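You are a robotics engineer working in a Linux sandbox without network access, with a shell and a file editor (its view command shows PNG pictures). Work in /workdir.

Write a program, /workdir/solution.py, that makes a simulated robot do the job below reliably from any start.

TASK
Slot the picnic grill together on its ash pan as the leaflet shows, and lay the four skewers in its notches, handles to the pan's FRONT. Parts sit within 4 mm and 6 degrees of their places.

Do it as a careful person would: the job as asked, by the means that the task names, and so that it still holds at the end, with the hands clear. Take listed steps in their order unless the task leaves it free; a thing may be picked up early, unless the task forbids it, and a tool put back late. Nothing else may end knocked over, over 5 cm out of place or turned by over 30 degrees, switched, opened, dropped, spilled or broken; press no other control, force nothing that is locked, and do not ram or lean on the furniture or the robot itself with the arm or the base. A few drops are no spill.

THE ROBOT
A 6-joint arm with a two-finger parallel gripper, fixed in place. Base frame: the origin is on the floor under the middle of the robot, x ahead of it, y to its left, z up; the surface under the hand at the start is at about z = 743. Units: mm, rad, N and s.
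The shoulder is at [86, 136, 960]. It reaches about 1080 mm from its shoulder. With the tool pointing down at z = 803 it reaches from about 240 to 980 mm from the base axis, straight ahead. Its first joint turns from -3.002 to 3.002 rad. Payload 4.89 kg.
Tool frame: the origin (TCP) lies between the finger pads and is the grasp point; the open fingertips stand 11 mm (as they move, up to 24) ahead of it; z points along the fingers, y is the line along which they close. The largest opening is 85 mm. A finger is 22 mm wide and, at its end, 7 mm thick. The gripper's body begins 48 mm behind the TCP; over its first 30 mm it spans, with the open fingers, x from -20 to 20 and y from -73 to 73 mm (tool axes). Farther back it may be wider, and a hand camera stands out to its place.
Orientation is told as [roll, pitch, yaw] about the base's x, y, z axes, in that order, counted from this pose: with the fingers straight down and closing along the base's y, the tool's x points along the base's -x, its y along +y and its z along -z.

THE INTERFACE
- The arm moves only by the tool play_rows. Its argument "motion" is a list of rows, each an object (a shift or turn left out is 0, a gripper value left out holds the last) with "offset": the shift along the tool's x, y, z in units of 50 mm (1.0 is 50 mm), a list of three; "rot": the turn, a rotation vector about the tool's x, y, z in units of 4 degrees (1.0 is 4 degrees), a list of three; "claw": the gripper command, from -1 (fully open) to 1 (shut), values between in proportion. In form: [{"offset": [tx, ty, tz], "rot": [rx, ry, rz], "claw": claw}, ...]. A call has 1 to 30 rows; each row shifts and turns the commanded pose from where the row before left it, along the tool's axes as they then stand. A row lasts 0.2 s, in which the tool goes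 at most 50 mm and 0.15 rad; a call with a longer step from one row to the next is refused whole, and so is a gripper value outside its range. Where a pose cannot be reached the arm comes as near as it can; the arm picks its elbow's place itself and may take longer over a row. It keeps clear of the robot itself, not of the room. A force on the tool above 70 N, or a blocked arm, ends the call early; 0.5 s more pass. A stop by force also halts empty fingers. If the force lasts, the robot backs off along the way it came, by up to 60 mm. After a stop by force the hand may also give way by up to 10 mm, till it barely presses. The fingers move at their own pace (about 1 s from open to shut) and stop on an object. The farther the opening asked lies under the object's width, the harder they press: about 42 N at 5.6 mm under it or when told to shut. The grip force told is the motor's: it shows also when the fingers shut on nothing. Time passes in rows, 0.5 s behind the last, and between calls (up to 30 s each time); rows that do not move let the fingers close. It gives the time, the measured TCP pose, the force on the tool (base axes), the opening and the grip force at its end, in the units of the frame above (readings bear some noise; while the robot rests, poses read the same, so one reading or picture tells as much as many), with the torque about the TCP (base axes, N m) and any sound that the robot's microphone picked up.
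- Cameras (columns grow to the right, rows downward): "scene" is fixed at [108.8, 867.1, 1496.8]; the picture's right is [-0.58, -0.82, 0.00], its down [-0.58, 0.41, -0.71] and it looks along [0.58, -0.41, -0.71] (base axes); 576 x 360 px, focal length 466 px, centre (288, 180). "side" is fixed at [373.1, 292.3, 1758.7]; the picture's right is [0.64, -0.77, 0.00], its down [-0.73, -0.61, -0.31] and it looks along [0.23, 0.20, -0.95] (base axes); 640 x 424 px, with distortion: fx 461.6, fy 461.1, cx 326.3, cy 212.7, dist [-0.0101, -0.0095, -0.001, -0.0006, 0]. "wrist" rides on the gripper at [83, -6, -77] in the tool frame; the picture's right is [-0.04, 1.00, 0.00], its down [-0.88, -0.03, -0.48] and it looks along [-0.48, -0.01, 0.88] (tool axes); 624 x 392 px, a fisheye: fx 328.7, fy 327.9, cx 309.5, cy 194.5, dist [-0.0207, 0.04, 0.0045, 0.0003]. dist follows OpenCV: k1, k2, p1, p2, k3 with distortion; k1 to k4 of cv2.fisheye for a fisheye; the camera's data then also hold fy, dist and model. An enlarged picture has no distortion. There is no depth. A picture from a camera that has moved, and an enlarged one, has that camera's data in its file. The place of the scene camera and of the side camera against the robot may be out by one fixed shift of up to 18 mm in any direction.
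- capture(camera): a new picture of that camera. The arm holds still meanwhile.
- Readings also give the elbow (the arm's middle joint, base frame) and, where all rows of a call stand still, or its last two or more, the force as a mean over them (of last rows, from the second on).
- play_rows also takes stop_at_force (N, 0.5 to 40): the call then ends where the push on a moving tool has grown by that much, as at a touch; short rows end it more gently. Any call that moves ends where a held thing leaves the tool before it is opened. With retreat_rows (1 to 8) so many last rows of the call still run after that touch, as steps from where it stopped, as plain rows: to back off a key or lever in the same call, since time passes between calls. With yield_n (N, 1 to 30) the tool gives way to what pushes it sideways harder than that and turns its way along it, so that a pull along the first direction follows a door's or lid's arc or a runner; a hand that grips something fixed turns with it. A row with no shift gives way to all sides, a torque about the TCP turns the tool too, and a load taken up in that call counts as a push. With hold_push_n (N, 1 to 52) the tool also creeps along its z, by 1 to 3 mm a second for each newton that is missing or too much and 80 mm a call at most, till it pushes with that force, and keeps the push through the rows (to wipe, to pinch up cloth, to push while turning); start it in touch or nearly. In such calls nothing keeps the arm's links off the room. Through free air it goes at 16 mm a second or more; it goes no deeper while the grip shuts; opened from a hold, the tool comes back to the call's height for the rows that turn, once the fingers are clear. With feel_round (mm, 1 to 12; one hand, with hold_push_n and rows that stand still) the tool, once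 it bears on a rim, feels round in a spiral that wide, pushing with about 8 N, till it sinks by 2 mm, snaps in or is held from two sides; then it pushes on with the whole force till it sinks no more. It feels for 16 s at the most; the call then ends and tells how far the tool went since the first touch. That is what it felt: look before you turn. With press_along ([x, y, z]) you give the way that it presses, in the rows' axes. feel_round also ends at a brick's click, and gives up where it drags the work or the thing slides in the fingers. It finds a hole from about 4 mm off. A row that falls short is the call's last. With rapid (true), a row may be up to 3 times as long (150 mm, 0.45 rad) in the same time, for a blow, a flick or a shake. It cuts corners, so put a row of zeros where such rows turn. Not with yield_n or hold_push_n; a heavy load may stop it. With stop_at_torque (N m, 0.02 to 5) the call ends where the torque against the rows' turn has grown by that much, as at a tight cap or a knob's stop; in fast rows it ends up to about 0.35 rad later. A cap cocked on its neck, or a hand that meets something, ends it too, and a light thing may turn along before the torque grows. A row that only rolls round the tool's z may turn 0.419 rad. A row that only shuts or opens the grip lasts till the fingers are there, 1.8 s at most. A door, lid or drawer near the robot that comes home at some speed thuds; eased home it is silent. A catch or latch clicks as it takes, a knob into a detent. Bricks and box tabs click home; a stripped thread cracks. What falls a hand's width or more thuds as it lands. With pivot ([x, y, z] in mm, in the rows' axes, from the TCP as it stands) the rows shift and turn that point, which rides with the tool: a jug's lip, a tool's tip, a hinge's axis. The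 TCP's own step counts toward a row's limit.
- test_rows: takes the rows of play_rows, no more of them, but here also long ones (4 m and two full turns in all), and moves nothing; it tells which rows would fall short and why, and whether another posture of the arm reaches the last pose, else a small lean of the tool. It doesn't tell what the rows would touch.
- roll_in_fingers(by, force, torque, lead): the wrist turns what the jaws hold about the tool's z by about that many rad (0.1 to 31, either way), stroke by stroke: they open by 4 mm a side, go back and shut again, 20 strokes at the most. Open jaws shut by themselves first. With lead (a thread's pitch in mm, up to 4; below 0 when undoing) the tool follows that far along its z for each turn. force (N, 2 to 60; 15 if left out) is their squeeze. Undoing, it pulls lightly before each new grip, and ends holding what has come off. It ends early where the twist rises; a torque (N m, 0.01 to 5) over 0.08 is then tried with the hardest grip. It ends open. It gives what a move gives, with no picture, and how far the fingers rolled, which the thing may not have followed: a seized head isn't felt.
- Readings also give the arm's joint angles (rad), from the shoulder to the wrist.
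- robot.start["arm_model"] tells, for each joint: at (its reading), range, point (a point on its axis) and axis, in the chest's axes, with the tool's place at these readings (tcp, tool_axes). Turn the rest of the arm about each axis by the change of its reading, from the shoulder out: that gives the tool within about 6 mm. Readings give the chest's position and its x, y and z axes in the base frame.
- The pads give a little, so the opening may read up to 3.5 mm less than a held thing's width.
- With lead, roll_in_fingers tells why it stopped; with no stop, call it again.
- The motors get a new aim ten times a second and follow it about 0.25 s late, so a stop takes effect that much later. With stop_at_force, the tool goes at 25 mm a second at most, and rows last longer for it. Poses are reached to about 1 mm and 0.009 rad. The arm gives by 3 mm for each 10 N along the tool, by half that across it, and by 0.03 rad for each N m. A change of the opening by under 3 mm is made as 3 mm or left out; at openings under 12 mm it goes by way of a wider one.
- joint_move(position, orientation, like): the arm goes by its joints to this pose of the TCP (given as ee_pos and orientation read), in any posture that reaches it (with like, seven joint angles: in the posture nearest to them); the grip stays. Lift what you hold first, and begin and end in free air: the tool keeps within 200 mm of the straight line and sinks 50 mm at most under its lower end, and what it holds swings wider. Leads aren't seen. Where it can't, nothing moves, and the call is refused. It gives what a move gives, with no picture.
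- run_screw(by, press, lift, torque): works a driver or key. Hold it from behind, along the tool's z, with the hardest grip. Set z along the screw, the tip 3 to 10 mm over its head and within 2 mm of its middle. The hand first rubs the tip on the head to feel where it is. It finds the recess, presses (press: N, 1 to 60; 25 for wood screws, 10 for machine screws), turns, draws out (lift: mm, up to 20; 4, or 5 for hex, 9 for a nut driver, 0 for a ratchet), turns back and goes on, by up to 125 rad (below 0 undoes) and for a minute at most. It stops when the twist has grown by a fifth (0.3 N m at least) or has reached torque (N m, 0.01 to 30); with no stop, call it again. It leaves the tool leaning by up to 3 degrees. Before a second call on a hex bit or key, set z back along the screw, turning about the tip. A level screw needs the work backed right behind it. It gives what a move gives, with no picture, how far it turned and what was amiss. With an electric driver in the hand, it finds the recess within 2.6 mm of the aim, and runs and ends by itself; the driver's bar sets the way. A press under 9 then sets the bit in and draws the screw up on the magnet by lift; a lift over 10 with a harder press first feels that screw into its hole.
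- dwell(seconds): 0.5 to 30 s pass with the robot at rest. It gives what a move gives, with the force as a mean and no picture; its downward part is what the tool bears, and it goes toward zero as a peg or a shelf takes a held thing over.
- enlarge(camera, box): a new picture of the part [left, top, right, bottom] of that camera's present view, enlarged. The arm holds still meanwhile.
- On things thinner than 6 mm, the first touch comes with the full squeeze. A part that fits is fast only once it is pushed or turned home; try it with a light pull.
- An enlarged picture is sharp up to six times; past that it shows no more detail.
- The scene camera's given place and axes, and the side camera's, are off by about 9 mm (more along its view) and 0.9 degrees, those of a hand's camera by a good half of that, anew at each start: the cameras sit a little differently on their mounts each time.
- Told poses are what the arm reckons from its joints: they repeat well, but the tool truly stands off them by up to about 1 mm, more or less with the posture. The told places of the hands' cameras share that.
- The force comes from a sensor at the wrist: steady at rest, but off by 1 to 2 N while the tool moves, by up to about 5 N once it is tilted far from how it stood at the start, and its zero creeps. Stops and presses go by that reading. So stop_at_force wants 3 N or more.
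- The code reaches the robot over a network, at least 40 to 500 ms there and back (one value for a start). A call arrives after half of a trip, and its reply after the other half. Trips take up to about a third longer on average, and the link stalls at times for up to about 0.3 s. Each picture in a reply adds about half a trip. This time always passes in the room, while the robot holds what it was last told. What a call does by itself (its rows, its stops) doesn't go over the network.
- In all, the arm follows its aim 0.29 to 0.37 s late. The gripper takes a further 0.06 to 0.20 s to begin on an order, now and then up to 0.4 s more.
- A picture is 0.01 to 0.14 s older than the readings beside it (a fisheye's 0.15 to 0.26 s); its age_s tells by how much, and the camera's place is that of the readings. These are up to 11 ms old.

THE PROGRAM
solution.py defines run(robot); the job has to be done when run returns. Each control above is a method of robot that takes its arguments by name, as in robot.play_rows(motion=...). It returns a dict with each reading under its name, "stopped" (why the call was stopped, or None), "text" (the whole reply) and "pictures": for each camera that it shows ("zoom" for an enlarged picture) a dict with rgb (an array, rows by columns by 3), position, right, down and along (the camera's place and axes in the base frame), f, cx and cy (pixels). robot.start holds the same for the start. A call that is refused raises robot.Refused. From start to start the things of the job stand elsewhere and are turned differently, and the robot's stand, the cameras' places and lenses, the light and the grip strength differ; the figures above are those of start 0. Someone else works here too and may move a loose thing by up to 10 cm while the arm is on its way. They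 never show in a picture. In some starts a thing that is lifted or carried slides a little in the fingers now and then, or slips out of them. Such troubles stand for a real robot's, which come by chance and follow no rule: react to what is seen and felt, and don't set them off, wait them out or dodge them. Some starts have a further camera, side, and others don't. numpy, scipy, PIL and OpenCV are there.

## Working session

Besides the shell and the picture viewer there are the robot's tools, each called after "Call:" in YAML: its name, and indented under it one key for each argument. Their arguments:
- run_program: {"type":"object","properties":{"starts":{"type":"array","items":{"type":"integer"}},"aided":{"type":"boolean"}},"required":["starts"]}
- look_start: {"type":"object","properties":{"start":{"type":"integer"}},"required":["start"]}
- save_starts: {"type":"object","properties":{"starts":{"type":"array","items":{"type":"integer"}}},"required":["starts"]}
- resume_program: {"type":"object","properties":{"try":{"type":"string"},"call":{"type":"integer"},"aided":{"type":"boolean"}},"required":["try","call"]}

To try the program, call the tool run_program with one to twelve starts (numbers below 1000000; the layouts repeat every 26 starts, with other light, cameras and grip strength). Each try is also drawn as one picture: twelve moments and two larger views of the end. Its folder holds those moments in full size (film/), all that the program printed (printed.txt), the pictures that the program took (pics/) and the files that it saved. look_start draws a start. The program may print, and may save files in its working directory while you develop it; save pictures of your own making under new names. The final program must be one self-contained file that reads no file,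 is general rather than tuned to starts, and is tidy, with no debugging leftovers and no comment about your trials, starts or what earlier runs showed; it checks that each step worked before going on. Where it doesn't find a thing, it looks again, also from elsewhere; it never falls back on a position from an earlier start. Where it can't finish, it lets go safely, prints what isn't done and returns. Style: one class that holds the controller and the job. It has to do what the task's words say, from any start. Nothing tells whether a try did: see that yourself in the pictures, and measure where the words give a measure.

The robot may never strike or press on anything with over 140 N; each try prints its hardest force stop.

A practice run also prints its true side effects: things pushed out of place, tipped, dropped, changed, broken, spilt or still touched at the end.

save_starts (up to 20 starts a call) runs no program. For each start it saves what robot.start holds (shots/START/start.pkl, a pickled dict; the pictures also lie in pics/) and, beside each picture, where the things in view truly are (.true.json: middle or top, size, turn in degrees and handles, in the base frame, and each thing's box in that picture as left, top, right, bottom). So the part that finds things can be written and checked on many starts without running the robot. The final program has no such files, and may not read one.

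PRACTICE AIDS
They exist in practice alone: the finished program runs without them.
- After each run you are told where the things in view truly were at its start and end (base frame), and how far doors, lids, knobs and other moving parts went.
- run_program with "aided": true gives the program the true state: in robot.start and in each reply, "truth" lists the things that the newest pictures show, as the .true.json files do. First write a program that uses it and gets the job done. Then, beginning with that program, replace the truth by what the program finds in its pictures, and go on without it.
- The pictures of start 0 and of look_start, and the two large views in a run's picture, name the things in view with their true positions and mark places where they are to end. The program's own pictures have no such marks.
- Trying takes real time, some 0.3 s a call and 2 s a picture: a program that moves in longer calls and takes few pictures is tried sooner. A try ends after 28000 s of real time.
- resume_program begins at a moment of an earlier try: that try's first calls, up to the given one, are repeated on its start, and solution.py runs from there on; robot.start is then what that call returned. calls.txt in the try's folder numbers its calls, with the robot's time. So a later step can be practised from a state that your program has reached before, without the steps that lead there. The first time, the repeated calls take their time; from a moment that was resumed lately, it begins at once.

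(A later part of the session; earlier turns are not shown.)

```bash
cd /workdir && sed -n 420,860p clean.py
```

```text
        """Marks in the mask where boxes in this pose lie in the view."""
        for box in boxes:
            points = at(inv(self.eye(view)) @ pose, corners(box))
            if points[:, 2].min() > 25:
                cv2.fillConvexPoly(mask, cv2.convexHull(pixels(view.lens, points).astype(np.int32)), 1)

    def remainder(self, view):
        """The view with marks on what the known plates may hide (1) and on the edges of the known things (2)."""
        taken = np.zeros_like(view.hidden)
        for plate in self.known(END) + self.known(SIDE):
            self.paint(view, taken, plate.pose, self.scale * plate.kind.boxes)
        for match in self.matches(self.things, [view], 2):
            along = match.thing.kind.edges[match.found, 3:6]
            ends = [at(inv(self.eye(view)), self.points(match.thing, match.local + k * along)) for k in (-5, 5)]
            cv2.polylines(taken, np.stack([pixels(view.lens, end) for end in ends], 1).astype(np.int32), False, 2, 5)
        return SimpleNamespace(**{**vars(view), "taken": taken, "distances": {}})

    def eye(self, view):
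        """The true pose of the camera that took a view."""
        return view.told @ self.camera_error[view.camera]

    def distances(self, view, colour):
        """How far each pixel is from an edge of this colour (in each of 8 directions) and from the colour itself."""
        if colour not in view.distances:
            xx, xy, yy = np.moveaxis(view.slopes[..., :3], 2, 0)
            a, b, c = (cv2.GaussianBlur(m, (0, 0), 2.2) for m in (xx, xy, yy))
            across, strength = 0.5 * np.arctan2(2 * b, a - c), np.sqrt(xx + yy)
            edge = (strength > 3 * view.grain) & (strength ** 2 > 1.25 * (a + c))
            edge &= np.hypot(a - c, 2 * b) > 0.7 * (a + c)
            v, u = np.indices(edge.shape, np.float32)
            for side in (-1, 1):
                beside = u + side * np.cos(across), v + side * np.sin(across)
                edge &= strength >= cv2.remap(strength, *beside, cv2.INTER_LINEAR)
            border = cv2.MORPH_GRADIENT if colour in (RED, BLACK) else cv2.MORPH_DILATE
            edge &= (cv2.morphologyEx(view.colours[colour], border, np.ones((5, 5))) > 0) & (view.taken < 2)
            masks = [edge & (abs(np.sin(across + np.pi / 2 - k * np.pi / 8)) < 0.3) for k in range(8)]
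            maps = [cv2.distanceTransform((mask == 0).astype(np.uint8), cv2.DIST_L2, 3)
                    for mask in masks + [view.colours[colour]]]
            maps = np.minimum(np.rint(maps), 254).astype(np.uint8)
            maps[(view.hidden > 0) | (view.taken > 0) & (maps > 3)] = 255
            v, u = np.nonzero(edge & (view.hidden == 0))
            view.distances[colour] = maps, np.stack([u, v, across[v, u]], 1)
        return view.distances[colour]

    # ------------------------------------------------------------------ fitting shapes to pictures

    def points(self, thing, local=None):
        """Where points of a thing's drawing, or else its corners, lie in the base frame."""
        return at(thing.pose, self.scale * np.asarray(thing.kind.corners if local is None else local, float))

    def covered(self, points, eye, things):
        """Which points lie behind one of these things, as seen from the eye."""
        covered = np.zeros(len(points), bool)
        for thing in things:
            back = inv(thing.pose)
            start = at(back, points)
            ray = unit(at(back, eye) - start) + 1e-9
            reach = (self.scale * thing.kind.boxes[:, None] - start[..., None]) / ray[..., None]
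            enter, leave = reach.min(3).max(2), reach.max(3).min(2)
            covered |= ((enter < leave) & (enter > 0.15)).any(0)
        return covered

    def match(self, thing, view, reach):
        """Pairs the thing's visible edges with edges of the picture that lie within reach (mm) of them."""
        edges, eye, R = thing.kind.edges, self.eye(view), thing.pose[:3, :3]
        middle = self.points(thing, edges[:, :3])
        along, outward, half = (edges[:, i:i + 3] @ R.T for i in (3, 6, 9))
        rays = unit(middle - eye[:3, 3])
        normal = np.cross(rays, along)
        seen = np.linalg.norm(normal, axis=1) > 0.3
        seen &= abs((rays * half).sum(1)) >= 0.07 * np.linalg.norm(half, axis=1)
        normal = unit(normal) * np.where((normal * outward).sum(1) > 0, 1, -1)[:, None]
        rim = middle + self.scale * (half * np.sign((half * normal).sum(1))[:, None] + normal * edges[:, 12:13])
        uv, ahead, beside = (pixels(view.lens, at(inv(eye), p)) for p in (rim, rim + along, rim + normal))
        u, v = np.clip(np.rint(uv), 0, np.array(view.hidden.shape[::-1]) - 1).astype(int).T
        seen &= (view.hidden[v, u] == 0) & (at(inv(eye), rim)[:, 2] > 20)
        seen[seen] = ~self.covered(middle[seen], eye[:3, 3], {thing, *self.things})
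        edges, rim, uv, t = edges[seen], rim[seen], uv[seen], unit(ahead - uv)[seen]
        if len(rim) < 3:
            return None
        n = t[:, ::-1] * [1, -1]
        n *= np.where((n * (beside[seen] - uv)).sum(1) > 0, 1, -1)[:, None]
        zoom = view.lens["f"] / np.median(at(inv(eye), rim)[:, 2])
        span = max(2.5, reach * zoom)
        steps = np.arange(-int(span) - 4, int(span) + 5)
        grid = (uv[:, None] + steps[:, None] * n[:, None]).astype(np.float32)
        slopes = sum(cv2.remap(view.slopes, grid + (k * t[:, None]).astype(np.float32), None, cv2.INTER_LINEAR)
                     for k in (-1.5, 0, 1.5)) / 3
        across, lengthwise = ((slopes[..., :3] * np.stack([x ** 2, 2 * x * y, y ** 2], 1)[:, None]).sum(2)
                              for x, y in (n.T, t.T))
        strength = np.sqrt(np.maximum(across, 0))
        u, v = np.moveaxis(np.clip(np.rint(grid), 0, np.array(view.hidden.shape[::-1]) - 1).astype(int), 2, 0)
        own = view.colours[edges[:, 13:14].astype(int), v, u]
        before, after = np.roll(strength, 1, 1), np.roll(strength, -1, 1)
        rise = np.roll(slopes[..., 3], -1, 1) - np.roll(slopes[..., 3], 1, 1)
        good = ((strength >= before) & (strength > after) & (across > 4 * lengthwise)
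                & (strength > np.where(edges[:, 13:14] == GREY, 2.2, 4) * view.grain)
                & (np.roll(own, 1, 1) + np.roll(own, 2, 1) + np.roll(own, 3, 1) > 0) & (rise * edges[:, 14:15] >= 0)
                & (abs(steps) <= span) & (view.hidden[v, u] == 0))
        merit = good * np.sqrt(strength) * (1.5 - np.roll(own, -3, 1) / 2) * np.exp(-(steps / span) ** 2)
        i, j = np.nonzero(good.any(1))[0], merit.argmax(1)[good.any(1)]
        offset = steps[j] + 0.5 * (before - after)[i, j] / (before + after - 2 * strength)[i, j]
        lines = np.c_[n[i], -(n[i] * uv[i]).sum(1) - offset]
        return SimpleNamespace(thing=thing, view=view, local=at(inv(thing.pose), rim[i]) / self.scale,
                               planes=unit(lines @ view.K), seen=np.nonzero(seen)[0], found=np.nonzero(seen)[0][i],
                               close=abs(offset) < max(1.2, 0.9 * zoom))

    def matches(self, things, views, reach):
        return [match for thing in things for view in views if (match := self.match(thing, view, reach))]

    def solve(self, things, matches, slack, camera=None, moved=0.0, scatter=0.3):
        """Moves things onto their matched edges. The slack is how far each turn and shift is expected to go.

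        With a camera's name, that camera's place is corrected as well; with the hand's, also the kit's scale.
        """
        size = 6 * len(things)
        loose = {None: [1e-6] * 7, "wrist": [0.012] * 3 + [8] * 3 + [0.1]}.get(camera, [0.02] * 3 + [20] * 3 + [1e-6])
        stiffness = 1 / np.array(list(slack) * len(things) + loose) ** 2
        for _ in range(5 if sum(len(m.local) for m in matches) >= 8 else 0):
            rows, misses = [], []
            for m in matches:
                eye, local = self.eye(m.view), self.scale * m.local
                seen = at(inv(eye) @ m.thing.pose, local)
                normal = m.planes @ eye[:3, :3].T @ m.thing.pose[:3, :3]
                row, first = np.zeros((len(seen), size + 7)), 6 * things.index(m.thing)
                row[:, first:first + 6] = np.c_[np.cross(local - self.scale * m.thing.kind.middle, normal), normal]
                row[:, size:] = np.c_[np.cross(m.planes, seen), -m.planes, (normal * m.local).sum(1)]
                weight = 0.6 / (0.2 + np.linalg.norm(seen, axis=1) / m.view.lens["f"])
                rows.append(row * weight[:, None])
                misses.append((m.planes * seen).sum(1) * weight)
            J, miss = np.vstack(rows), np.concatenate(misses)
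            trust = 1 / (1 + (miss / max(scatter, 1.5 * np.median(abs(miss)))) ** 2)
            step = -np.linalg.solve(J.T * trust @ J + np.diag(stiffness), J.T * trust @ miss + stiffness * moved)
            moved = moved + step
            for thing, part in zip(things, step[:size].reshape(-1, 6)):
                middle = self.scale * thing.kind.middle
                thing.pose = thing.pose @ frame(turn(part[:3]), middle + part[3:] - turn(part[:3]) @ middle)
            if camera:
                self.camera_error[camera] = self.camera_error[camera] @ frame(turn(step[size:-4]), step[-4:-1])
                self.scale += step[-1]
        return moved

    def fit(self, thing, views, reaches=(6, 3, 2, 1.5), slack=None):
        """Fits a thing to the views and gives its support: the share of its visible edges that they show."""
        if slack is None:
            slack = {PAN: ON_TABLE, RACK: ON_TABLE, SKEWER: [0.002] + FREE[1:]}.get(thing.kind, FREE)
        moved = 0.0
        for reach in (*reaches, None):
            matches = self.matches([thing], views, reach or 1.2)
            if reach:
                moved = self.solve([thing], matches, slack, moved=moved, scatter=reach / 4)
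        shown, visible = np.zeros((2, len(thing.kind.edges)))
        for m in matches:
            shown[m.found[m.close]] += 1
            visible[m.seen] += 1
        parts = [thing.kind.edges[:, 13] == colour for colour in range(5)]
        thing.support = min(shown[part].sum() / max(visible[part].sum() + 15, 0.7 * part.sum())
                            for part in parts if part.mean() > 0.3)
        thing.evidence = shown.sum() - 0.4 * visible.sum()
        return thing.support

    def best_fit(self, thing, poses, views, reaches=(4, 3, 2, 1.5), slack=None):
        """Fits a thing from each of these poses. The first result is kept unless another is clearly better."""
        results = []
        for thing.pose in poses:
            self.fit(thing, views, reaches, slack)
            results.append((thing.evidence - 0.06 * abs(thing.evidence) * bool(results), dict(vars(thing))))
        vars(thing).update(max(results, key=lambda result: result[0])[1])
        return thing.support

    def settle(self, thing, views):
        """Fits a thing, trying also the poses that look nearly like its own."""
        self.best_fit(thing, [thing.pose] + [thing.pose @ move for move in thing.kind.lookalikes], views)
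        if thing.kind is SKEWER and thing.pose[2, 2] < 0:
            thing.pose = thing.pose @ SKEWER.twins[1]
        return thing.support

    # ------------------------------------------------------------------ finding things

    def guesses(self, kind, view, count):
        """Poses in which a thing may rest with one of its edges on an edge of the view."""
        edges, eye, draw = kind.edges[kind.edges[:, 13] == kind.edges[0, 13]], self.eye(view), self.chance
        spots = self.distances(view, int(edges[0, 13]))[1]
        if len(spots) == 0:
            return np.zeros((0, 4, 4))
        u, v, across = draw.choice(spots, count).T
        edge = draw.choice(edges, count)
        astray = draw.random(count) < (0.85 if kind in self.fallen else 0.5)
        tilt = np.zeros((count, 3))
        if kind in (END, SIDE):
            tilt[:, 0] = astray * np.clip(draw.uniform(-2.6, 2.6, count), -np.pi / 2, np.pi / 2)
        elif kind is SKEWER:
            tilt[:, 1] = astray * draw.normal(0, 0.25, count)
        R = turn(tilt)
        if kind in self.fallen:
            R = turn(draw.normal(size=(count, 3)) * FLAT * draw.choice([0, 0.1, 0.25, 0.5, 1], (count, 1))) @ R
        rays = np.c_[u, v, np.ones(count)] @ np.linalg.inv(view.K).T @ eye[:3, :3].T
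        plane = np.cross(rays, np.c_[-np.sin(across), np.cos(across), np.zeros(count)] @ eye[:3, :3].T)
        t = np.einsum("nij,nj->ni", R, edge[:, 3:6])
        a, b = (plane * t)[:, :2].sum(1), plane[:, 1] * t[:, 0] - plane[:, 0] * t[:, 1]
        cosine = -plane[:, 2] * t[:, 2] / (np.hypot(a, b) + 1e-9)
        R = turn(np.outer(np.arctan2(b, a) + draw.choice([-1, 1], count) * np.arccos(np.clip(cosine, -1, 1)), Z)) @ R
        point = self.scale * np.einsum("nij,nj->ni", R, edge[:, :3])
        lowest = self.scale * (R[:, 2] @ np.vstack([corners(box) for box in kind.boxes]).T).min(1)
        rest = np.where(draw.random(count) < 0.25, draw.uniform(0, 120, count), draw.uniform(-2, 18, count))
        height = self.table + (0 if kind is PAN else rest) - lowest + point[:, 2]
        poses = np.tile(np.eye(4), (count, 1, 1))
        poses[:, :3, :3] = R
        poses[:, :3, 3] = eye[:3, 3] + rays * ((height - eye[2, 3]) / rays[:, 2])[:, None] - point
        return poses[(abs(cosine) < 1) & (rays[:, 2] < -0.2)]

    def likeness(self, kind, poses, views, blur):
        """How well the views show a thing in each of these poses, forgiving about blur pixels."""
        if len(poses) > 1000:
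            return np.concatenate([self.likeness(kind, poses[i:i + 1000], views, blur)
                                   for i in range(0, len(poses), 1000)])
        edges = kind.edges[::max(1, len(kind.edges) // 70)]
        local = np.c_[self.scale * np.vstack([edges[:, :3], kind.faces[:, :3]]), np.ones(len(edges) + len(kind.faces))]
        colours = np.r_[edges[:, 13], kind.faces[:, 3]].astype(int)
        worth = np.r_[1 / (1 + (np.arange(255) / blur) ** 2), 0.35].astype(np.float32)
        total = np.zeros(len(poses))
        for view in views:
            M = (view.K @ inv(self.eye(view))[:3] @ poses).astype(np.float32)
            p, t = M @ local.T.astype(np.float32), M[:, :, :3] @ edges[:, 3:6].T.astype(np.float32)
            u, v = (p[:, k] / np.maximum(p[:, 2], 1) for k in (0, 1))
            layer = np.full(u.shape, 8)
            heading = np.arctan2(t[:, 1] - v[:, :len(edges)] * t[:, 2], t[:, 0] - u[:, :len(edges)] * t[:, 2])
            layer[:, :len(edges)] = (heading * (8 / np.pi) + 8.5).astype(int) % 8
            u, v = (np.clip(w + 0.5, 0, side - 1).astype(int) for w, side in zip((u, v), view.hidden.shape[::-1]))
            for colour in set(colours):
                k = colours == colour
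                total += worth[self.distances(view, colour)[0][layer[:, k], v[:, k], u[:, k]]].sum(1)
        return total / len(local) / len(views)

    def gap(self, points, thing):
        return gaps(at(inv(thing.pose), points), self.scale * thing.kind.boxes)

    def apart(self, thing):
        """Whether the thing is another than the known ones of its kind."""
        faces, near = self.points(thing, thing.kind.faces[:, :3]), 2 if thing.kind is SKEWER else 8
        return all((self.gap(faces, other) < near).mean() < 0.5
                   for other in self.known(thing.kind) if other is not thing)

    def candidates(self, kind, views):
        """The poses that suit the views best, by a random search from coarse to fine."""
        rounds, wobble = (5, 0.008) if kind in self.fallen else (1, 0.002)
        poses = np.concatenate([self.guesses(kind, view, 30000 // len(views)) for view in views * rounds])
        middle = self.scale * kind.middle
        plate = [0.015, wobble, 0.008, 1.2, 0.8, 0.8]
        spread = {PAN: [0, 0, 0.008, 1, 1, 0], END: plate, SIDE: plate, GRATE: [wobble, wobble, 0.008, 1, 1, 1],
                  SKEWER: [0, 0.006, 0.008, 1.2, 0.8, 0.8]}[kind]
        for blur, keep, tries in ((5, 300, 20), (4, 150, 30), (3, 80, 40), (2.5, 50, 50), (2, 40, 50), (2, 12, 0)):
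            centres = poses[:, :3, :3] @ middle + poses[:, :3, 3]
            likely = self.on_bench(centres) & (centres[:, 2] > self.table - 3)
            likely &= (poses[:, 2, 2] > 0) | (kind is not GRATE)
            for thing in self.known(kind):
                likely &= self.gap(centres, thing) > 5
            if not likely.any():
                return []
            order = np.nonzero(likely)[0][np.argsort(-self.likeness(kind, poses[likely], views, blur))]
            cells = np.rint(np.c_[centres[order] / (12 if tries else 20), 3 * poses[order, 2, 2]])
            poses = poses[order[np.sort(np.unique(cells, axis=0, return_index=True)[1])[:keep]]]
            if tries:
                size = (len(poses) * tries, 6)
                jog = blur * self.chance.normal(size=size) * (self.chance.random(size) < 0.5) * spread
                poses = np.concatenate([poses, np.repeat(poses, tries, 0) @ moves(jog, middle)])
        return poses

    def best_move(self, pairs, base, spread):
        """The move in the base's frame, about as large as the spread, after which things suit their views best."""
        best = np.eye(4)[None]
        for blur, share, count in ((12, 1.0, 12000), (8, 0.3, 150), (5, 0.1, 150), (3, 0.03, 100)):
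            jogs = share * self.chance.normal(size=(count * len(best), 6)) * spread
            best = np.concatenate([best, np.repeat(best, count, 0) @ moves(jogs)])
            merit = sum(self.likeness(thing.kind, base @ best @ inv(base) @ thing.pose, [view], blur)
                        for thing, view in pairs)
            best = best[np.argsort(-merit)[:20]]
        return best[0]

    def follow(self, group, views):
        """Slides things together to where the views show them clearly better. Tells whether there is such a place."""
        poses, before = [thing.pose for thing in group], self.agreement(group, views, 0.3)
        move = poses[0] @ self.best_move([*product(group, views)], poses[0], [0, 0, 0.12, 55, 55, 0]) @ inv(poses[0])
        for thing in group:
            thing.pose = move @ thing.pose
        if self.agreement(group, views, 0.3) > 1.2 * max(before, 0) + 15:
            return True
        for thing, pose in zip(group, poses):
            thing.pose = pose
        return False

    def agreement(self, things, views, share):
        """By how many the edges that the views show of these things exceed a share of those in sight."""
        return sum(len(match.found) - share * len(match.seen) for match in self.matches(things, views, 2.5))

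    def known(self, kind):
        return [thing for thing in self.things if thing.kind is kind]

    def on_bench(self, points):
        """Which points lie ahead of the robot and, once the pan is known, in one row with it."""
        depth = 280 if self.fallen else 220
        rows = [abs(points[:, 0] - pan.pose[0, 3]) < depth + abs(points[:, 1] - pan.pose[1, 3]) / 4
                for pan in self.known(PAN)]
        return np.all([points[:, 0] > 300, np.hypot(points[:, 0], points[:, 1]) < 1160, *rows], axis=0)

    def find(self, kind, views, count=1, least=0.4):
        """Searches the views for up to count things of a kind that aren't known yet, and adds them to those known."""
        found, blanks = [], 0
        while len(found) < count and blanks < 2 + 2 * (kind in self.fallen):
            poses = self.candidates(kind, [*map(self.remainder, views)])
            things = [Thing(kind=kind, pose=pose, tries=0) for pose in poses]
            things = [thing for thing in things if self.fit(thing, views, (5, 3, 2)) > least / 2 and self.apart(thing)]
            things = [thing for thing in sorted(things, key=lambda thing: -thing.evidence)[:4]
                      if self.settle(thing, views) > least and self.apart(thing)]
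            if things:
                found.append(max(things, key=lambda thing: thing.evidence))
                self.things.append(found[-1])
            else:
                blanks += 1
        return found

    # ------------------------------------------------------------------ looking round

    def shoot(self, points, camera="wrist"):
        """A view of these points, enlarged."""
        lens = self.lenses[camera]
        size = np.array(lens["rgb"].shape[1::-1])
        told = self.tool @ self.mount if camera == "wrist" else camera_frame(lens)
        uv = pixels(lens, at(inv(told @ self.camera_error[camera]), points))
        low = np.clip(uv.min(0) - 15, 0, size - 80)
        high = np.clip(uv.max(0) + 15, low + 80, size)
        reply = self.robot.enlarge(camera=camera, box=[int(v) for v in (*low, *high)])
        return self.develop(reply["pictures"]["zoom"], camera)

    def stand(self, eye, target, floor):
        """A tool pose that puts the hand's camera at the eye, or as near as may be, looking at the target."""
        sight, bulk, roll = unit(self.mount[:3, :3] @ [0, -0.1, 1]), self.bulk(), self.posture(self.tool)[1]
        for _ in range(40):
            R = Rotation.align_vectors([unit(target - eye)], [sight])[0].as_matrix()
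            options = []
            for axes in R @ turn(np.outer(np.radians(range(0, 360, 10)), sight)):
                pose, slant = frame(axes, eye - axes @ self.mount[:3, 3]), np.arccos(-axes[2, 2])
                pose[2, 3] += max(0, self.table + floor - at(pose, bulk)[:, 2].min())
                if slant < 0.9 and self.spare(pose) > 15:
                    options.append((3 * slant ** 2 + 0.3 * abs(self.posture(pose)[1] - roll), pose))
            if options:
                return min(options, key=lambda option: option[0])[1]
            eye = eye + 20 * unit(self.shoulder + 520 * unit((target - self.shoulder) * FLAT + 100 * Y) + 200 * Z - eye)
        raise RuntimeError("there is no place to look from")

    def look(self, points, *offsets, floor=HEADROOM + 15):
        """Views of the points from the hand, with its camera at these offsets from their middle."""
        middle, views = (points.min(0) + points.max(0)) / 2, []
        for offset in offsets:
            self.travel(self.stand(middle + offset, middle, floor))
            if not self.held:
                self.fingers(85)
            views.append(self.shoot(points))
        return views

    def region(self, spot, half):
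        x, y = spot[:2]
        return corners([(x - half, x + half), (y - half, y + half), (self.table + 20, self.table + 50)])

    def colours_at(self, view, points):
        uv = pixels(view.lens, at(inv(self.eye(view)), points)).astype(np.float32)
        return cv2.remap(view.lens["rgb"], uv[None], None, cv2.INTER_LINEAR, borderMode=cv2.BORDER_REPLICATE)[0]

    def calibrate(self, spot):
        """Measures the hand camera's true place roughly on the grate at this spot. Gives the views, if they served."""
        offsets = (-140, 0, 360), (0, 150, 170), (40, 0, 220), (-150, -30, 160)
        views = self.look(self.region(spot, 105), *offsets, floor=70)
        grate, matches = None, []
        for view in views:
            self.things = []
            for found in self.find(GRATE, [view], 1, 0.4):
                grate = grate or found
                if found.pose[:3, 0] @ grate.pose[:3, 0] < 0:
                    found.pose = found.pose @ HALF_TURN
                self.fit(found, [view])
                matches += [SimpleNamespace(**{**vars(match), "thing": grate})
                            for match in self.matches([found], [view], 1.2)]
        if len(matches) >= 3:
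            self.things = [grate]
            self.adjust({grate: views}, self.solve([grate], matches, FREE, "wrist", scatter=20))
            if self.fit(grate, views, ()) > 0.7 and abs(self.scale - 1) < 0.15:
                self.right_end = grate.pose[1, 3] - 175
                self.tint["wrist"] = hue(self.colours_at(views[0], self.points(grate, GRATE.faces[:, :3])))
                return {grate: views}
        self.things, self.scale, self.camera_error["wrist"] = [], 1.0, np.eye(4)
        return {}

    def adjust(self, sightings, moved=0.0):
        """Refines the hand camera's place, the kit's scale and the table's height on things, each with its views."""
        for reach in (3, 2, 1.5):
            matches = [match for thing, views in sightings.items() for match in self.matches([thing], views, reach)]
            moved = self.solve(list(sightings), matches, FREE, "wrist", moved, 0.8)
        self.table = self.known(GRATE)[0].pose[2, 3] - BOARD * self.scale

    def enlist(self, camera):
        """Measures a fixed camera's true place on the known things, so that it can watch what the hand holds."""
        groups = [self.known(PAN), self.known(GRATE), self.known(END) + self.known(SIDE)]
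        pairs = [(thing, view) for group in groups if group
                 for view in [self.shoot(np.vstack([self.points(thing) for thing in group]), camera)]
                 for thing in group]
        self.camera_error[camera], moved = inv(self.best_move(pairs, pairs[0][1].told, [0.012] * 3 + [14] * 3)), 0.0
        for reach in (5, 4, 3, 2, 2):
            matches = [match for thing, view in pairs for match in self.matches([thing], [view], reach)]
            moved = self.solve(self.things, matches, [1e-6] * 6, camera, moved)
        if sum(match.close.sum() for match in matches) > 0.35 * sum(len(match.seen) for match in matches) + 20:
            self.watchers.append(camera)

    def missing(self, kind):
        return COUNT[kind] - len(self.known(kind))

    def search(self, kinds, hint, patience=12):
        """Looks for the missing things of these kinds, ever farther from the hint. Gives the finds and their views."""
        grid, sightings = corners([(480, 640, 800), range(-200, 901, 180), [self.table]]), {}
        grid = grid[self.on_bench(grid) & (grid[:, 1] > self.right_end)]
        for spot in [hint, *sorted(grid, key=lambda spot: np.linalg.norm((spot - hint) * (2, 1, 0)))][:patience]:
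            if not any(self.missing(kind) for kind in kinds):
                break
            views = self.look(self.region(spot, 140), *AROUND)
            for kind in kinds:
                sightings.update(dict.fromkeys(self.find(kind, views, self.missing(kind), CONVINCING[kind]), views))
        return sightings

    def find_kit(self):
        """Finds the grate, the pan and the plates, and calibrates the hand's camera on them."""
        for x in (660, 580, 740):
            views = [self.look(self.region((x, y), 280), (-140, 0, 480))[0] for y in (600, 300, 0)]
            grates = self.find(GRATE, views[1:], 1, 0.3)
            if grates and (sightings := self.calibrate(grates[0].pose[:3, 3])):
                break
        else:
            raise RuntimeError("the grate wasn't found")
        spot = self.things[0].pose[:3, 3]
        for kinds in ([PAN], [SIDE, END]):
            spot = spot + 330 * Y
            for rough in self.find(kinds[0], views, 1, 0.25):
                self.things.remove(rough)
```

```bash
cd /workdir && sed -n 860,1200p clean.py
```

```text
                self.things.remove(rough)
                spot = rough.pose[:3, 3] + (END in kinds) * 70 * Y
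            sightings.update(self.search(kinds, spot, 4 if self.pan else 12))
            if not self.known(PAN):
                raise RuntimeError("the ash pan wasn't found")
            self.pan = self.known(PAN)[0]
        plates = [plate.pose for plate in self.known(END) + self.known(SIDE)]
        if not plates:
            raise RuntimeError("the plates weren't found")
        views = sightings.pop(self.pan)
        self.adjust(sightings)
        spot = np.mean(plates, 0)[:3, 3] * FLAT + self.table * Z
        self.rack = Thing(kind=RACK, pose=frame(turn(Z * np.arctan2(plates[0][1, 0], plates[0][0, 0])), spot))
        self.last_seen = {END: spot, SIDE: spot}
        self.pan.pose[2, 3] = self.table
        self.fit(self.pan, views, (2, 1.5))

    def survey(self):
        """Finds the things of the job."""
        self.find_kit()
        grate, = self.known(GRATE)
        self.last_seen[SKEWER] = grate.pose[:3, 3] - 135 * self.away(grate)
        self.search([SKEWER], self.last_seen[SKEWER], 2)
        self.find_bare()
        self.find_front()
        self.travel(self.home)
        for camera in sorted(self.lenses.keys() - {"wrist"}):
            self.enlist(camera)

    def away(self, grate):
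        """The level direction across the grate that leads away from the pan."""
        return unit(grate.pose[:3, 1] * FLAT) * np.sign(grate.pose[:3, 1] @ (grate.pose - self.pan.pose)[:3, 3])

    def find_bare(self):
        """Notes the places beside the board where there is bare table for a skewer to be laid on."""
        grate, = self.known(GRATE)
        away = self.away(grate)
        spot = (grate.pose[:3, 3] + 128 * away) * FLAT + self.table * Z
        beside = frame(np.stack([np.cross(Z, away), -away, Z], 1), spot)
        view, = self.look(at(beside, corners([(-140, 140), (-40, 40), [0]])), (-30, 150, 330))
        for place in (shifted(beside, -18 * away), shifted(beside, 18 * away)):
            colours = self.colours_at(view, at(place, corners([range(-140, 140, 2), range(-20, 20, 2), [0]])))
            patches = np.log(1 + colours.reshape(28, 5, 4, 5, 3).mean((1, 3)))
            if max(abs(np.diff(patches, axis=axis)).max() for axis in (0, 1)) < 0.15:
                self.bare.append(shifted(place, 12 * Z))

    def find_front(self):
        """Turns the pan's frame so that its x points away from the lettered wall."""
        if self.pan.pose[0, 0] < 0:
            self.pan.pose = self.pan.pose @ HALF_TURN
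        wall = self.points(self.pan, corners([[-89.5], np.linspace(-54, 54, 216), np.linspace(4.5, 9, 4)]))
        for offset in ((-170, 0, 190), (-200, 60, 170), (-140, -60, 200)):
            view, = self.look(wall, self.pan.pose[:3, :3] @ offset, floor=80)
            light = self.colours_at(view, wall).mean(1).reshape(3, -1, 4)
            left, middle, right = abs(np.diff(light, axis=1)).mean((1, 2))
            if middle > left + right:
                return
        self.pan.pose = self.pan.pose @ HALF_TURN

    def confirm(self, thing, views, sure=False):
        """Fits a known thing to new views. One that they don't show is forgotten, unless it is sure to be there."""
        before = thing.pose
        self.fit(thing, views, (12, 8, 5))
        self.best_fit(thing, [before, thing.pose], views)
        if self.settle(thing, views) > CONVINCING[thing.kind] - 0.1 and self.apart(thing) or sure:
            return True
        thing.pose = before
        self.forget(thing)
        return False

    def forget(self, thing):
        """Gives up what is known of a thing's pose, so that it is searched for anew."""
        self.things.remove(thing)
        self.last_seen[thing.kind] = self.points(thing, thing.kind.middle)
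        self.fallen |= {thing.kind} & SEATS.keys()

    def locate(self, thing):
        """Looks closely at a thing from two places where little hides it. Tells whether it is still there."""
        across = unit(np.cross(Z, thing.pose[:3, 0]))
        edges, middle = self.points(thing, thing.kind.edges[:, :3]), self.points(thing, thing.kind.middle)
        others = [other for other in self.things if other is not thing]
        offsets = {side: 255 * Z - 40 * X + side * across for side in (-220, -140, -80, 80, 140, 220)}
        merit = {side: 1 - self.covered(edges, middle + offset, others).mean()
                 - abs(offset[1] + 30) / 1500 - abs(side) / 3000 for side, offset in offsets.items()}
        pairs = [(a, b) for a in offsets for b in offsets if b - a > 130]
        sides = max(pairs, key=lambda pair: merit[pair[0]] + merit[pair[1]])
        there = self.confirm(thing, self.look(self.points(thing), *(offsets[side] for side in sides)))
        if not there or np.linalg.norm(self.points(thing, thing.kind.middle) - middle) > 4:
            for other in self.loose(thing.kind):
                if other is not thing:
                    self.forget(other)
            self.search([thing.kind], middle, 1)
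        return there

    def review_rack(self):
        """Looks at where the rack is and how the plates on it stand now."""
        spot = self.rack.pose[:3, 3]
        views = self.look(self.region(spot, 175), *AROUND)
        for kind in (SIDE, END):
            for plate in self.loose(kind):
                if np.linalg.norm((plate.pose[:3, 3] - spot) * FLAT) < 150:
                    self.confirm(plate, views)
            self.find(kind, views, self.missing(kind), CONVINCING[kind])
        if self.rack not in self.things:
            self.things.append(self.rack)
        self.follow([self.rack], views)
        self.confirm(self.rack, views)

    def over_pan(self, point):
        return (abs(at(inv(self.pan.pose), point)[:2]) < self.scale * np.array([90, 125])).all()

    def on_pan(self):
        return [thing for thing in self.things
                if thing not in (self.pan, self.held) and self.over_pan(self.points(thing, thing.kind.middle))]

    def grill_stands(self, views):
        """Whether the views show the grill where it was last seen, as far as they show it at all."""
        return self.agreement([self.pan] + self.on_pan(), views, 0.5) > -5

    def inspect(self, kind):
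        """Looks at the grill: where the pan is now, and the things of this kind that are on it."""
        on_pan, grill = self.on_pan(), corners([(-140, 100), (-135, 135), (0, 110)])
        for _ in range(3):
            views = self.look(self.points(self.pan, grill), (-170, -200, 290), (0, 0, 330))
            if self.grill_stands(views) or not self.follow([self.pan] + on_pan, views):
                break
        before = self.pan.pose
        if not self.confirm(self.pan, views, self.grill_stands(views)):
            self.search([PAN], before[:3, 3])
            if not self.known(PAN):
                raise RuntimeError("the ash pan can't be seen any more")
            self.pan = self.known(PAN)[0]
            self.pan.pose = min((self.pan.pose @ twin for twin in PAN.twins), key=lambda pose: angle(pose, before))
        for thing in on_pan:
            thing.pose = self.pan.pose @ inv(before) @ thing.pose
        for thing in on_pan:
            if thing.kind is kind:
                self.confirm(thing, views)

    def showing(self, thing):
        """Nearby tool poses in which a fixed camera has a good sight of the held thing; the best first."""
        options, middle, bulk = [], self.points(thing, thing.kind.middle), self.bulk()
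        for camera, yaw, slant in product(self.watchers, (0, -0.5, 0.5, -1, 1), (0, -0.25, 0.25, -0.5, 0.5)):
            pose = about(middle, Z * yaw) @ about(middle, thing.pose[:3, 0] * slant) @ self.tool
            if yaw or slant:
                pose[2, 3] += max(0, self.table + HEADROOM - at(pose, bulk)[:, 2].min())
            ray = unit(self.lenses[camera]["position"] - middle)
            facing = abs(ray @ pose[:3, 1])
            wrist = at(pose, -self.hand_length * Z)
            arm = np.vstack([np.linspace(at(pose, -150 * Z), wrist, 4), np.linspace(wrist, self.elbow, 8)]) - middle
            beside = np.linalg.norm(np.cross(arm, ray), axis=1).min()
            if self.spare(pose) > 15 and pose[0, 2] > -0.55:
                cost = abs(yaw) + abs(slant) + 8 * max(0, 0.45 - facing) + max(0, 130 - beside) / 40
                options.append((cost, camera, pose))
        return [option[1:] for option in sorted(options, key=lambda option: option[0])]

    def check_grip(self):
        """Measures how the held thing sits in the fingers now."""
        thing = self.held
        for camera, pose in self.showing(thing)[:9:3]:
            if angle(pose, self.tool) > 0.05 and not self.travel(pose):
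                return
            views = [self.shoot(self.points(thing), camera)]
            if thing.kind in (GRATE, SKEWER):
                views.append(self.shoot(self.points(thing)))
            expected = self.points(thing)
            slides = [frame(turn(Y * swing), -drop * self.tool[2, :3] * (X + Z))
                      for swing, drop in product((0, -0.12, 0.12, -0.3, 0.3, -0.55, 0.55), (0, 9))]
            slides.append(self.best_move([*product([thing], views)], self.tool, [0, 0.5, 0, 10, 0, 14]))
            poses = [self.tool @ slide @ inv(self.grip) for slide in slides]
            support = self.best_fit(thing, poses, views, (8, 5, 3, 2), [0.003, 0.15, 0.003, 10, 0.3, 10])
            slide = inv(self.tool) @ thing.pose @ self.grip
            slid = np.linalg.norm(self.points(thing) - expected, axis=1).max() > 2.5
            if support > (0.48 if slid else 0.35):
                if slid:
                    self.grip = self.grip @ inv(frame(turn(twist(slide) * Y), slide[:3, 3] * (X + Z)))
                return
            thing.pose = self.tool @ inv(self.grip)

    # ------------------------------------------------------------------ choosing a grip

    def skewer_grips(self, thing):
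        """Grips on the handle or the blade, with the fingertips more or less far under it.

        A spot holds its place along the skewer, the width there, the opening to come in with, and a cost.
        """
        handle = (-85, 14, 27, 0), (-85, 14, 19, 0.3), (-105, 14, 23, 3)
        blade = (-20, 8, 15, 2.5), (-45, 8, 15, 3), (15, 8, 15, 3)
        now = lean(thing.pose)
        rolls = [*STEPS * 0.16] + ([0.2 * np.sign(now) - now] if abs(now) > 1 else [])
        for spot, tilt, roll, under in product(handle + blade, STEPS[1::2] * 0.15, rolls, (15, 11, 5.5, 3)):
            x, width, opening = self.scale * np.array(spot[:3])
            R = turn(X * roll) @ turn(Y * tilt) @ DOWN
            up = abs(thing.pose[2, :3] @ R)
            depth = min(11, (under - up[:2] @ (11, 7 + width / 2)) / up[2])
            bite = min(11, depth * np.cos(tilt) + 11 * abs(np.sin(tilt)))
            cost = spot[3] + tilt ** 2 + (3 if width > 10 else 50) * min(roll ** 2, 0.7)
            cost += (11 - bite) ** 2 * width ** 2 / 6000 + 6 * (1 - up[2])
            if bite > 1.5:
                yield Way(cost, frame(R, x * X - (24 - depth) * R[:, 2]), width, opening, thing.pose, thing.pose)

    def tab_grips(self, thing, foot, width):
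        """Grips on the grate's tab or an end plate's ledge, which stands along the z of the foot's frame."""
        for tilt in STEPS * 0.15:
            R = turn(Y * tilt) @ DOWN
            grip = foot @ frame(R, (3 + abs(R[2]) @ (11, 0, 24)) * Z)
            yield Way(3 * tilt ** 2, grip, width, 24, thing.pose, thing.pose)

    def face_grips(self, thing, foot, top, spots, width):
        """Grips on a plate's faces, at these spots of the edge that lies top mm up from the foot's frame.

        On their way from the entry to the grip, the fingers set a standing plate straight and raise a fallen one.
        """
        base = thing.pose @ foot
        now = lean(base)
        standing, raised = abs(now) < 0.17, {np.clip(now, -most, most) for most in (0.12, 0.3, 0.6, 0.8, 1.0)}
        for to in STEPS[3:8] * 0.045 if standing else raised:
            tip = to - now
            extra = 5 * tip ** 2 + standing * (30 * to ** 2 + 500 * max(0, abs(to) - abs(now)) ** 2)
            for x, bite, tilt in product(spots, (52, 44, 37, 31, 23, 17, 11), STEPS * 0.18) if abs(tip) < 0.85 else ():
                cost = extra + min(4, (x / 22) ** 2) + tilt ** 2 + 90 / bite - 90 / 52
                yield Way(cost, foot @ frame(turn(Y * tilt) @ DOWN, (x, 0, top + 24 - bite)), width,
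                          width + max(20, 12 + bite * abs(np.tan(tip))),
                          base @ about((top - bite / 2) * Z, tip * X) @ inv(foot),
                          base @ frame(turn(tip * X)) @ inv(foot))

    def edge_grips(self, thing):
        """Grips across a lying plate, from its top edge to the edge opposite."""
        section = self.scale * corners([[0], *thing.kind.boxes[0, 1:]])
        for roll, tilt, x, bite in product(STEPS * 0.08, STEPS[1::2] * 0.12, STEPS[3:8] * 6, (2.5, 8)):
            R = turn(-X * (lean(thing.pose) + roll)) @ turn(Y * tilt) @ DOWN
            _, across, along = (section @ R).T
            width = np.ptp(across)
            tcp = R @ (0, across.mean(), along.max() + bite - 11 * abs(np.tan(tilt)) - fingertips(width))
            if abs(R[1, 1]) < 0.5 and width < 84:
                cost = 3 * roll ** 2 + 15 * tilt ** 2 + (x / 12) ** 2 + 3 * R[1, 1] ** 2 + 1 / bite + 6 / (85 - width)
                grip = frame(R, tcp + (x - 11 * np.sign(tilt)) * X)
                yield Way(cost, grip, width, min(width + 10, 85), thing.pose, thing.pose)

    def presses(self, thing):
        """Ways to set the shut fingertips on a lying plate."""
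        for x, yaw, slant in product(STEPS[1::2] * 18, np.arange(12) * np.pi / 6, (0, -0.3, 0.3, -0.6, 0.6)):
            spot = self.points(thing, thing.kind.middle * 1.25 * Z + x * X)
            R = turn(Z * yaw) @ turn(Y * slant) @ DOWN
            tool = frame(R, spot + 3 * Z - R @ (11 * np.sign(-R[2, 0]), 0, 24))
            yield Way((x / 50) ** 2 + 4 * slant ** 2, inv(thing.pose) @ tool, 0, 0, thing.pose, thing.pose)

    def upside_down(self, kind):
        return about(self.scale * kind.middle, np.pi * Y)

    def grips(self, thing):
        """The ways to hold a thing."""
        s = self.scale
        if thing.kind is SKEWER:
            ways = [*self.skewer_grips(thing)]
        elif thing.kind is GRATE:
            ways = [*self.tab_grips(thing, frame(p=2 * s * Z), 4 * s)]
        else:
            top, legs = s * thing.kind.corners[:, 2].max(), (-62 * s, 62 * s) if thing.kind is END else (0, -25, 25)
            ways = [*self.face_grips(thing, frame(), top, STEPS * 10, 2 * s), *self.edge_grips(thing),
                    *self.face_grips(thing, self.upside_down(thing.kind), top, legs, 2 * s)]
        if thing.kind is END:
            ways += self.face_grips(thing, shifted(self.upside_down(END), -6.5 * s * Y), 83 * s, [0], 15 * s)
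            ways += self.tab_grips(thing, frame(turn(X * np.pi / 2), (0, -s, 54 * s)), 2 * s)
        return [way._replace(grip=way.grip @ spin) for way in ways for spin in (frame(), HALF_TURN)]

    def room(self, tool, opening, cloud):
        """How far the open hand stays from these points at a tool pose and on its way there from above."""
        poses = [tool, tool @ frame(p=-25 * Z)] + [shifted(tool @ BACK, rise * Z) for rise in (0, 35, 70, 105)]
        points = np.vstack([at(inv(pose), cloud) for pose in poses])
        points = points[(abs(points[:, 0] - 35) < 95) & (abs(points[:, 1]) < 90) & (points[:, 2] < 35)]
        return (gaps(points, gripper_boxes(opening)) + np.clip(points[:, 2] / 12, -5, 0)).min(initial=99)

    def way_out(self, thing, way):
        """The direction in which a thing is lifted from its place."""
        if thing.kind is SKEWER:
            return -(way.pose @ way.grip)[:3, 2]
        return way.pose[:3, 2] if way.pose[2, 2] > 0.9 else unit(Z - (way.pose @ way.grip)[:3, 2])

    def failures(self, pose):
        """How often a grip or a slide near this pose has been attempted already."""
        return sum(np.linalg.norm((pose - tried)[:3, 3]) < 14 for tried in self.tried)

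    def plan(self, thing, goals, ways=None):
        """The best way to hold a thing and bring it to one of the goals (cost, pose), or None."""
        others = [other for other in self.things if other is not thing]
        cloud = np.vstack([self.points(other, other.kind.cloud) for other in others])
        near, *beside = (cloud[(self.gap(cloud, Thing(kind=thing.kind, pose=pose)) < 200)
                               & (cloud[:, 2] > pose[2, 3] - 130)]
                         for pose in [thing.pose] + [goal for _, goal in goals])
        own, edges = self.points(thing, thing.kind.cloud), self.points(thing, thing.kind.edges[:, :3])
        floor = self.table + (BOARD * self.scale + 2 if own[:, 2].min() > self.table + 6 else 1)
        raised = near[near[:, 2] > min(own[:, 2].min(), floor) + 3]
        best = SimpleNamespace(cost=30.0, goal=None)
        for way in sorted(ways or self.grips(thing), key=lambda way: way.cost):
            if way.cost + min([cost for cost, _ in goals], default=99) >= best.cost - 0.1:
                break
            entry, tool = way.entry @ way.grip, way.pose @ way.grip
            out, by_edges = self.way_out(thing, way), way.width > 30
            lowest = min(at(tool, outline(way.width))[:, 2].min(), at(entry, outline(way.opening))[:, 2].min())
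            if not handy(tool) or lowest < floor - 8 * by_edges:
                continue
            cost = way.cost + 6 / max(self.spare(entry, tool, shifted(tool, 30 * out)) - 1.5, 1e-3)
            cost += 2 * self.failures(tool)
            ends = [(more + 12 / max(self.spare(end, shifted(end, RISE[thing.kind] * Z)), 1e-3)
                     + 0.05 * abs(self.posture(end)[1]), goal, around) for (more, goal), around in zip(goals, beside)
                    if cost + more < best.cost and handy(end := goal @ way.grip)]
            least = min([end[0] for end in ends], default=99)
            if cost + least >= best.cost or not by_edges and self.room(entry, way.opening, own) < 1:
                continue
            around = raised if by_edges else near
            sweep = [(-11, 11), (way.width / 2 - 1, way.opening / 2), (-40, fingertips(way.width))]
            cost += cramp(min(self.room(pose, way.opening, around) for pose in (entry, tool)))
            cost += 10 * (gaps(at(inv(entry), around), paired([sweep])) < 0).any()
            cost += 3 * (thing.kind is SKEWER and self.covered(edges + 3 * out, 1e6 * out, others).any())
            for more, goal, around in ends:
                if cost + more < best.cost:
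                    more += cramp(self.room(goal @ way.grip, release(way), around))
                    if cost + more < best.cost:
                        best = SimpleNamespace(**way._replace(cost=cost + more)._asdict(), goal=goal, thing=thing)
        return None if best.goal is None else best

    def effort(self, thing, goals):
        plan = self.plan(thing, goals)
        return plan.cost if plan else 99

    # ------------------------------------------------------------------ handling

    def take(self, plan):
        """Closes the fingers on a thing. Tells whether they hold it."""
        entry = plan.entry @ plan.grip
        self.fingers(plan.opening)
        if not self.travel(entry @ BACK):
            return False
        self.aim = self.tool
        self.feel(entry)
        off = (inv(entry) @ self.tool)[:3, 3]
        if np.linalg.norm(off) < 9:
            self.line(self.tool)
            self.unladen += self.strain()
            if plan.thing.pose[2, 2] > 0.985 and angle(plan.pose, plan.thing.pose) > 0.02:
```

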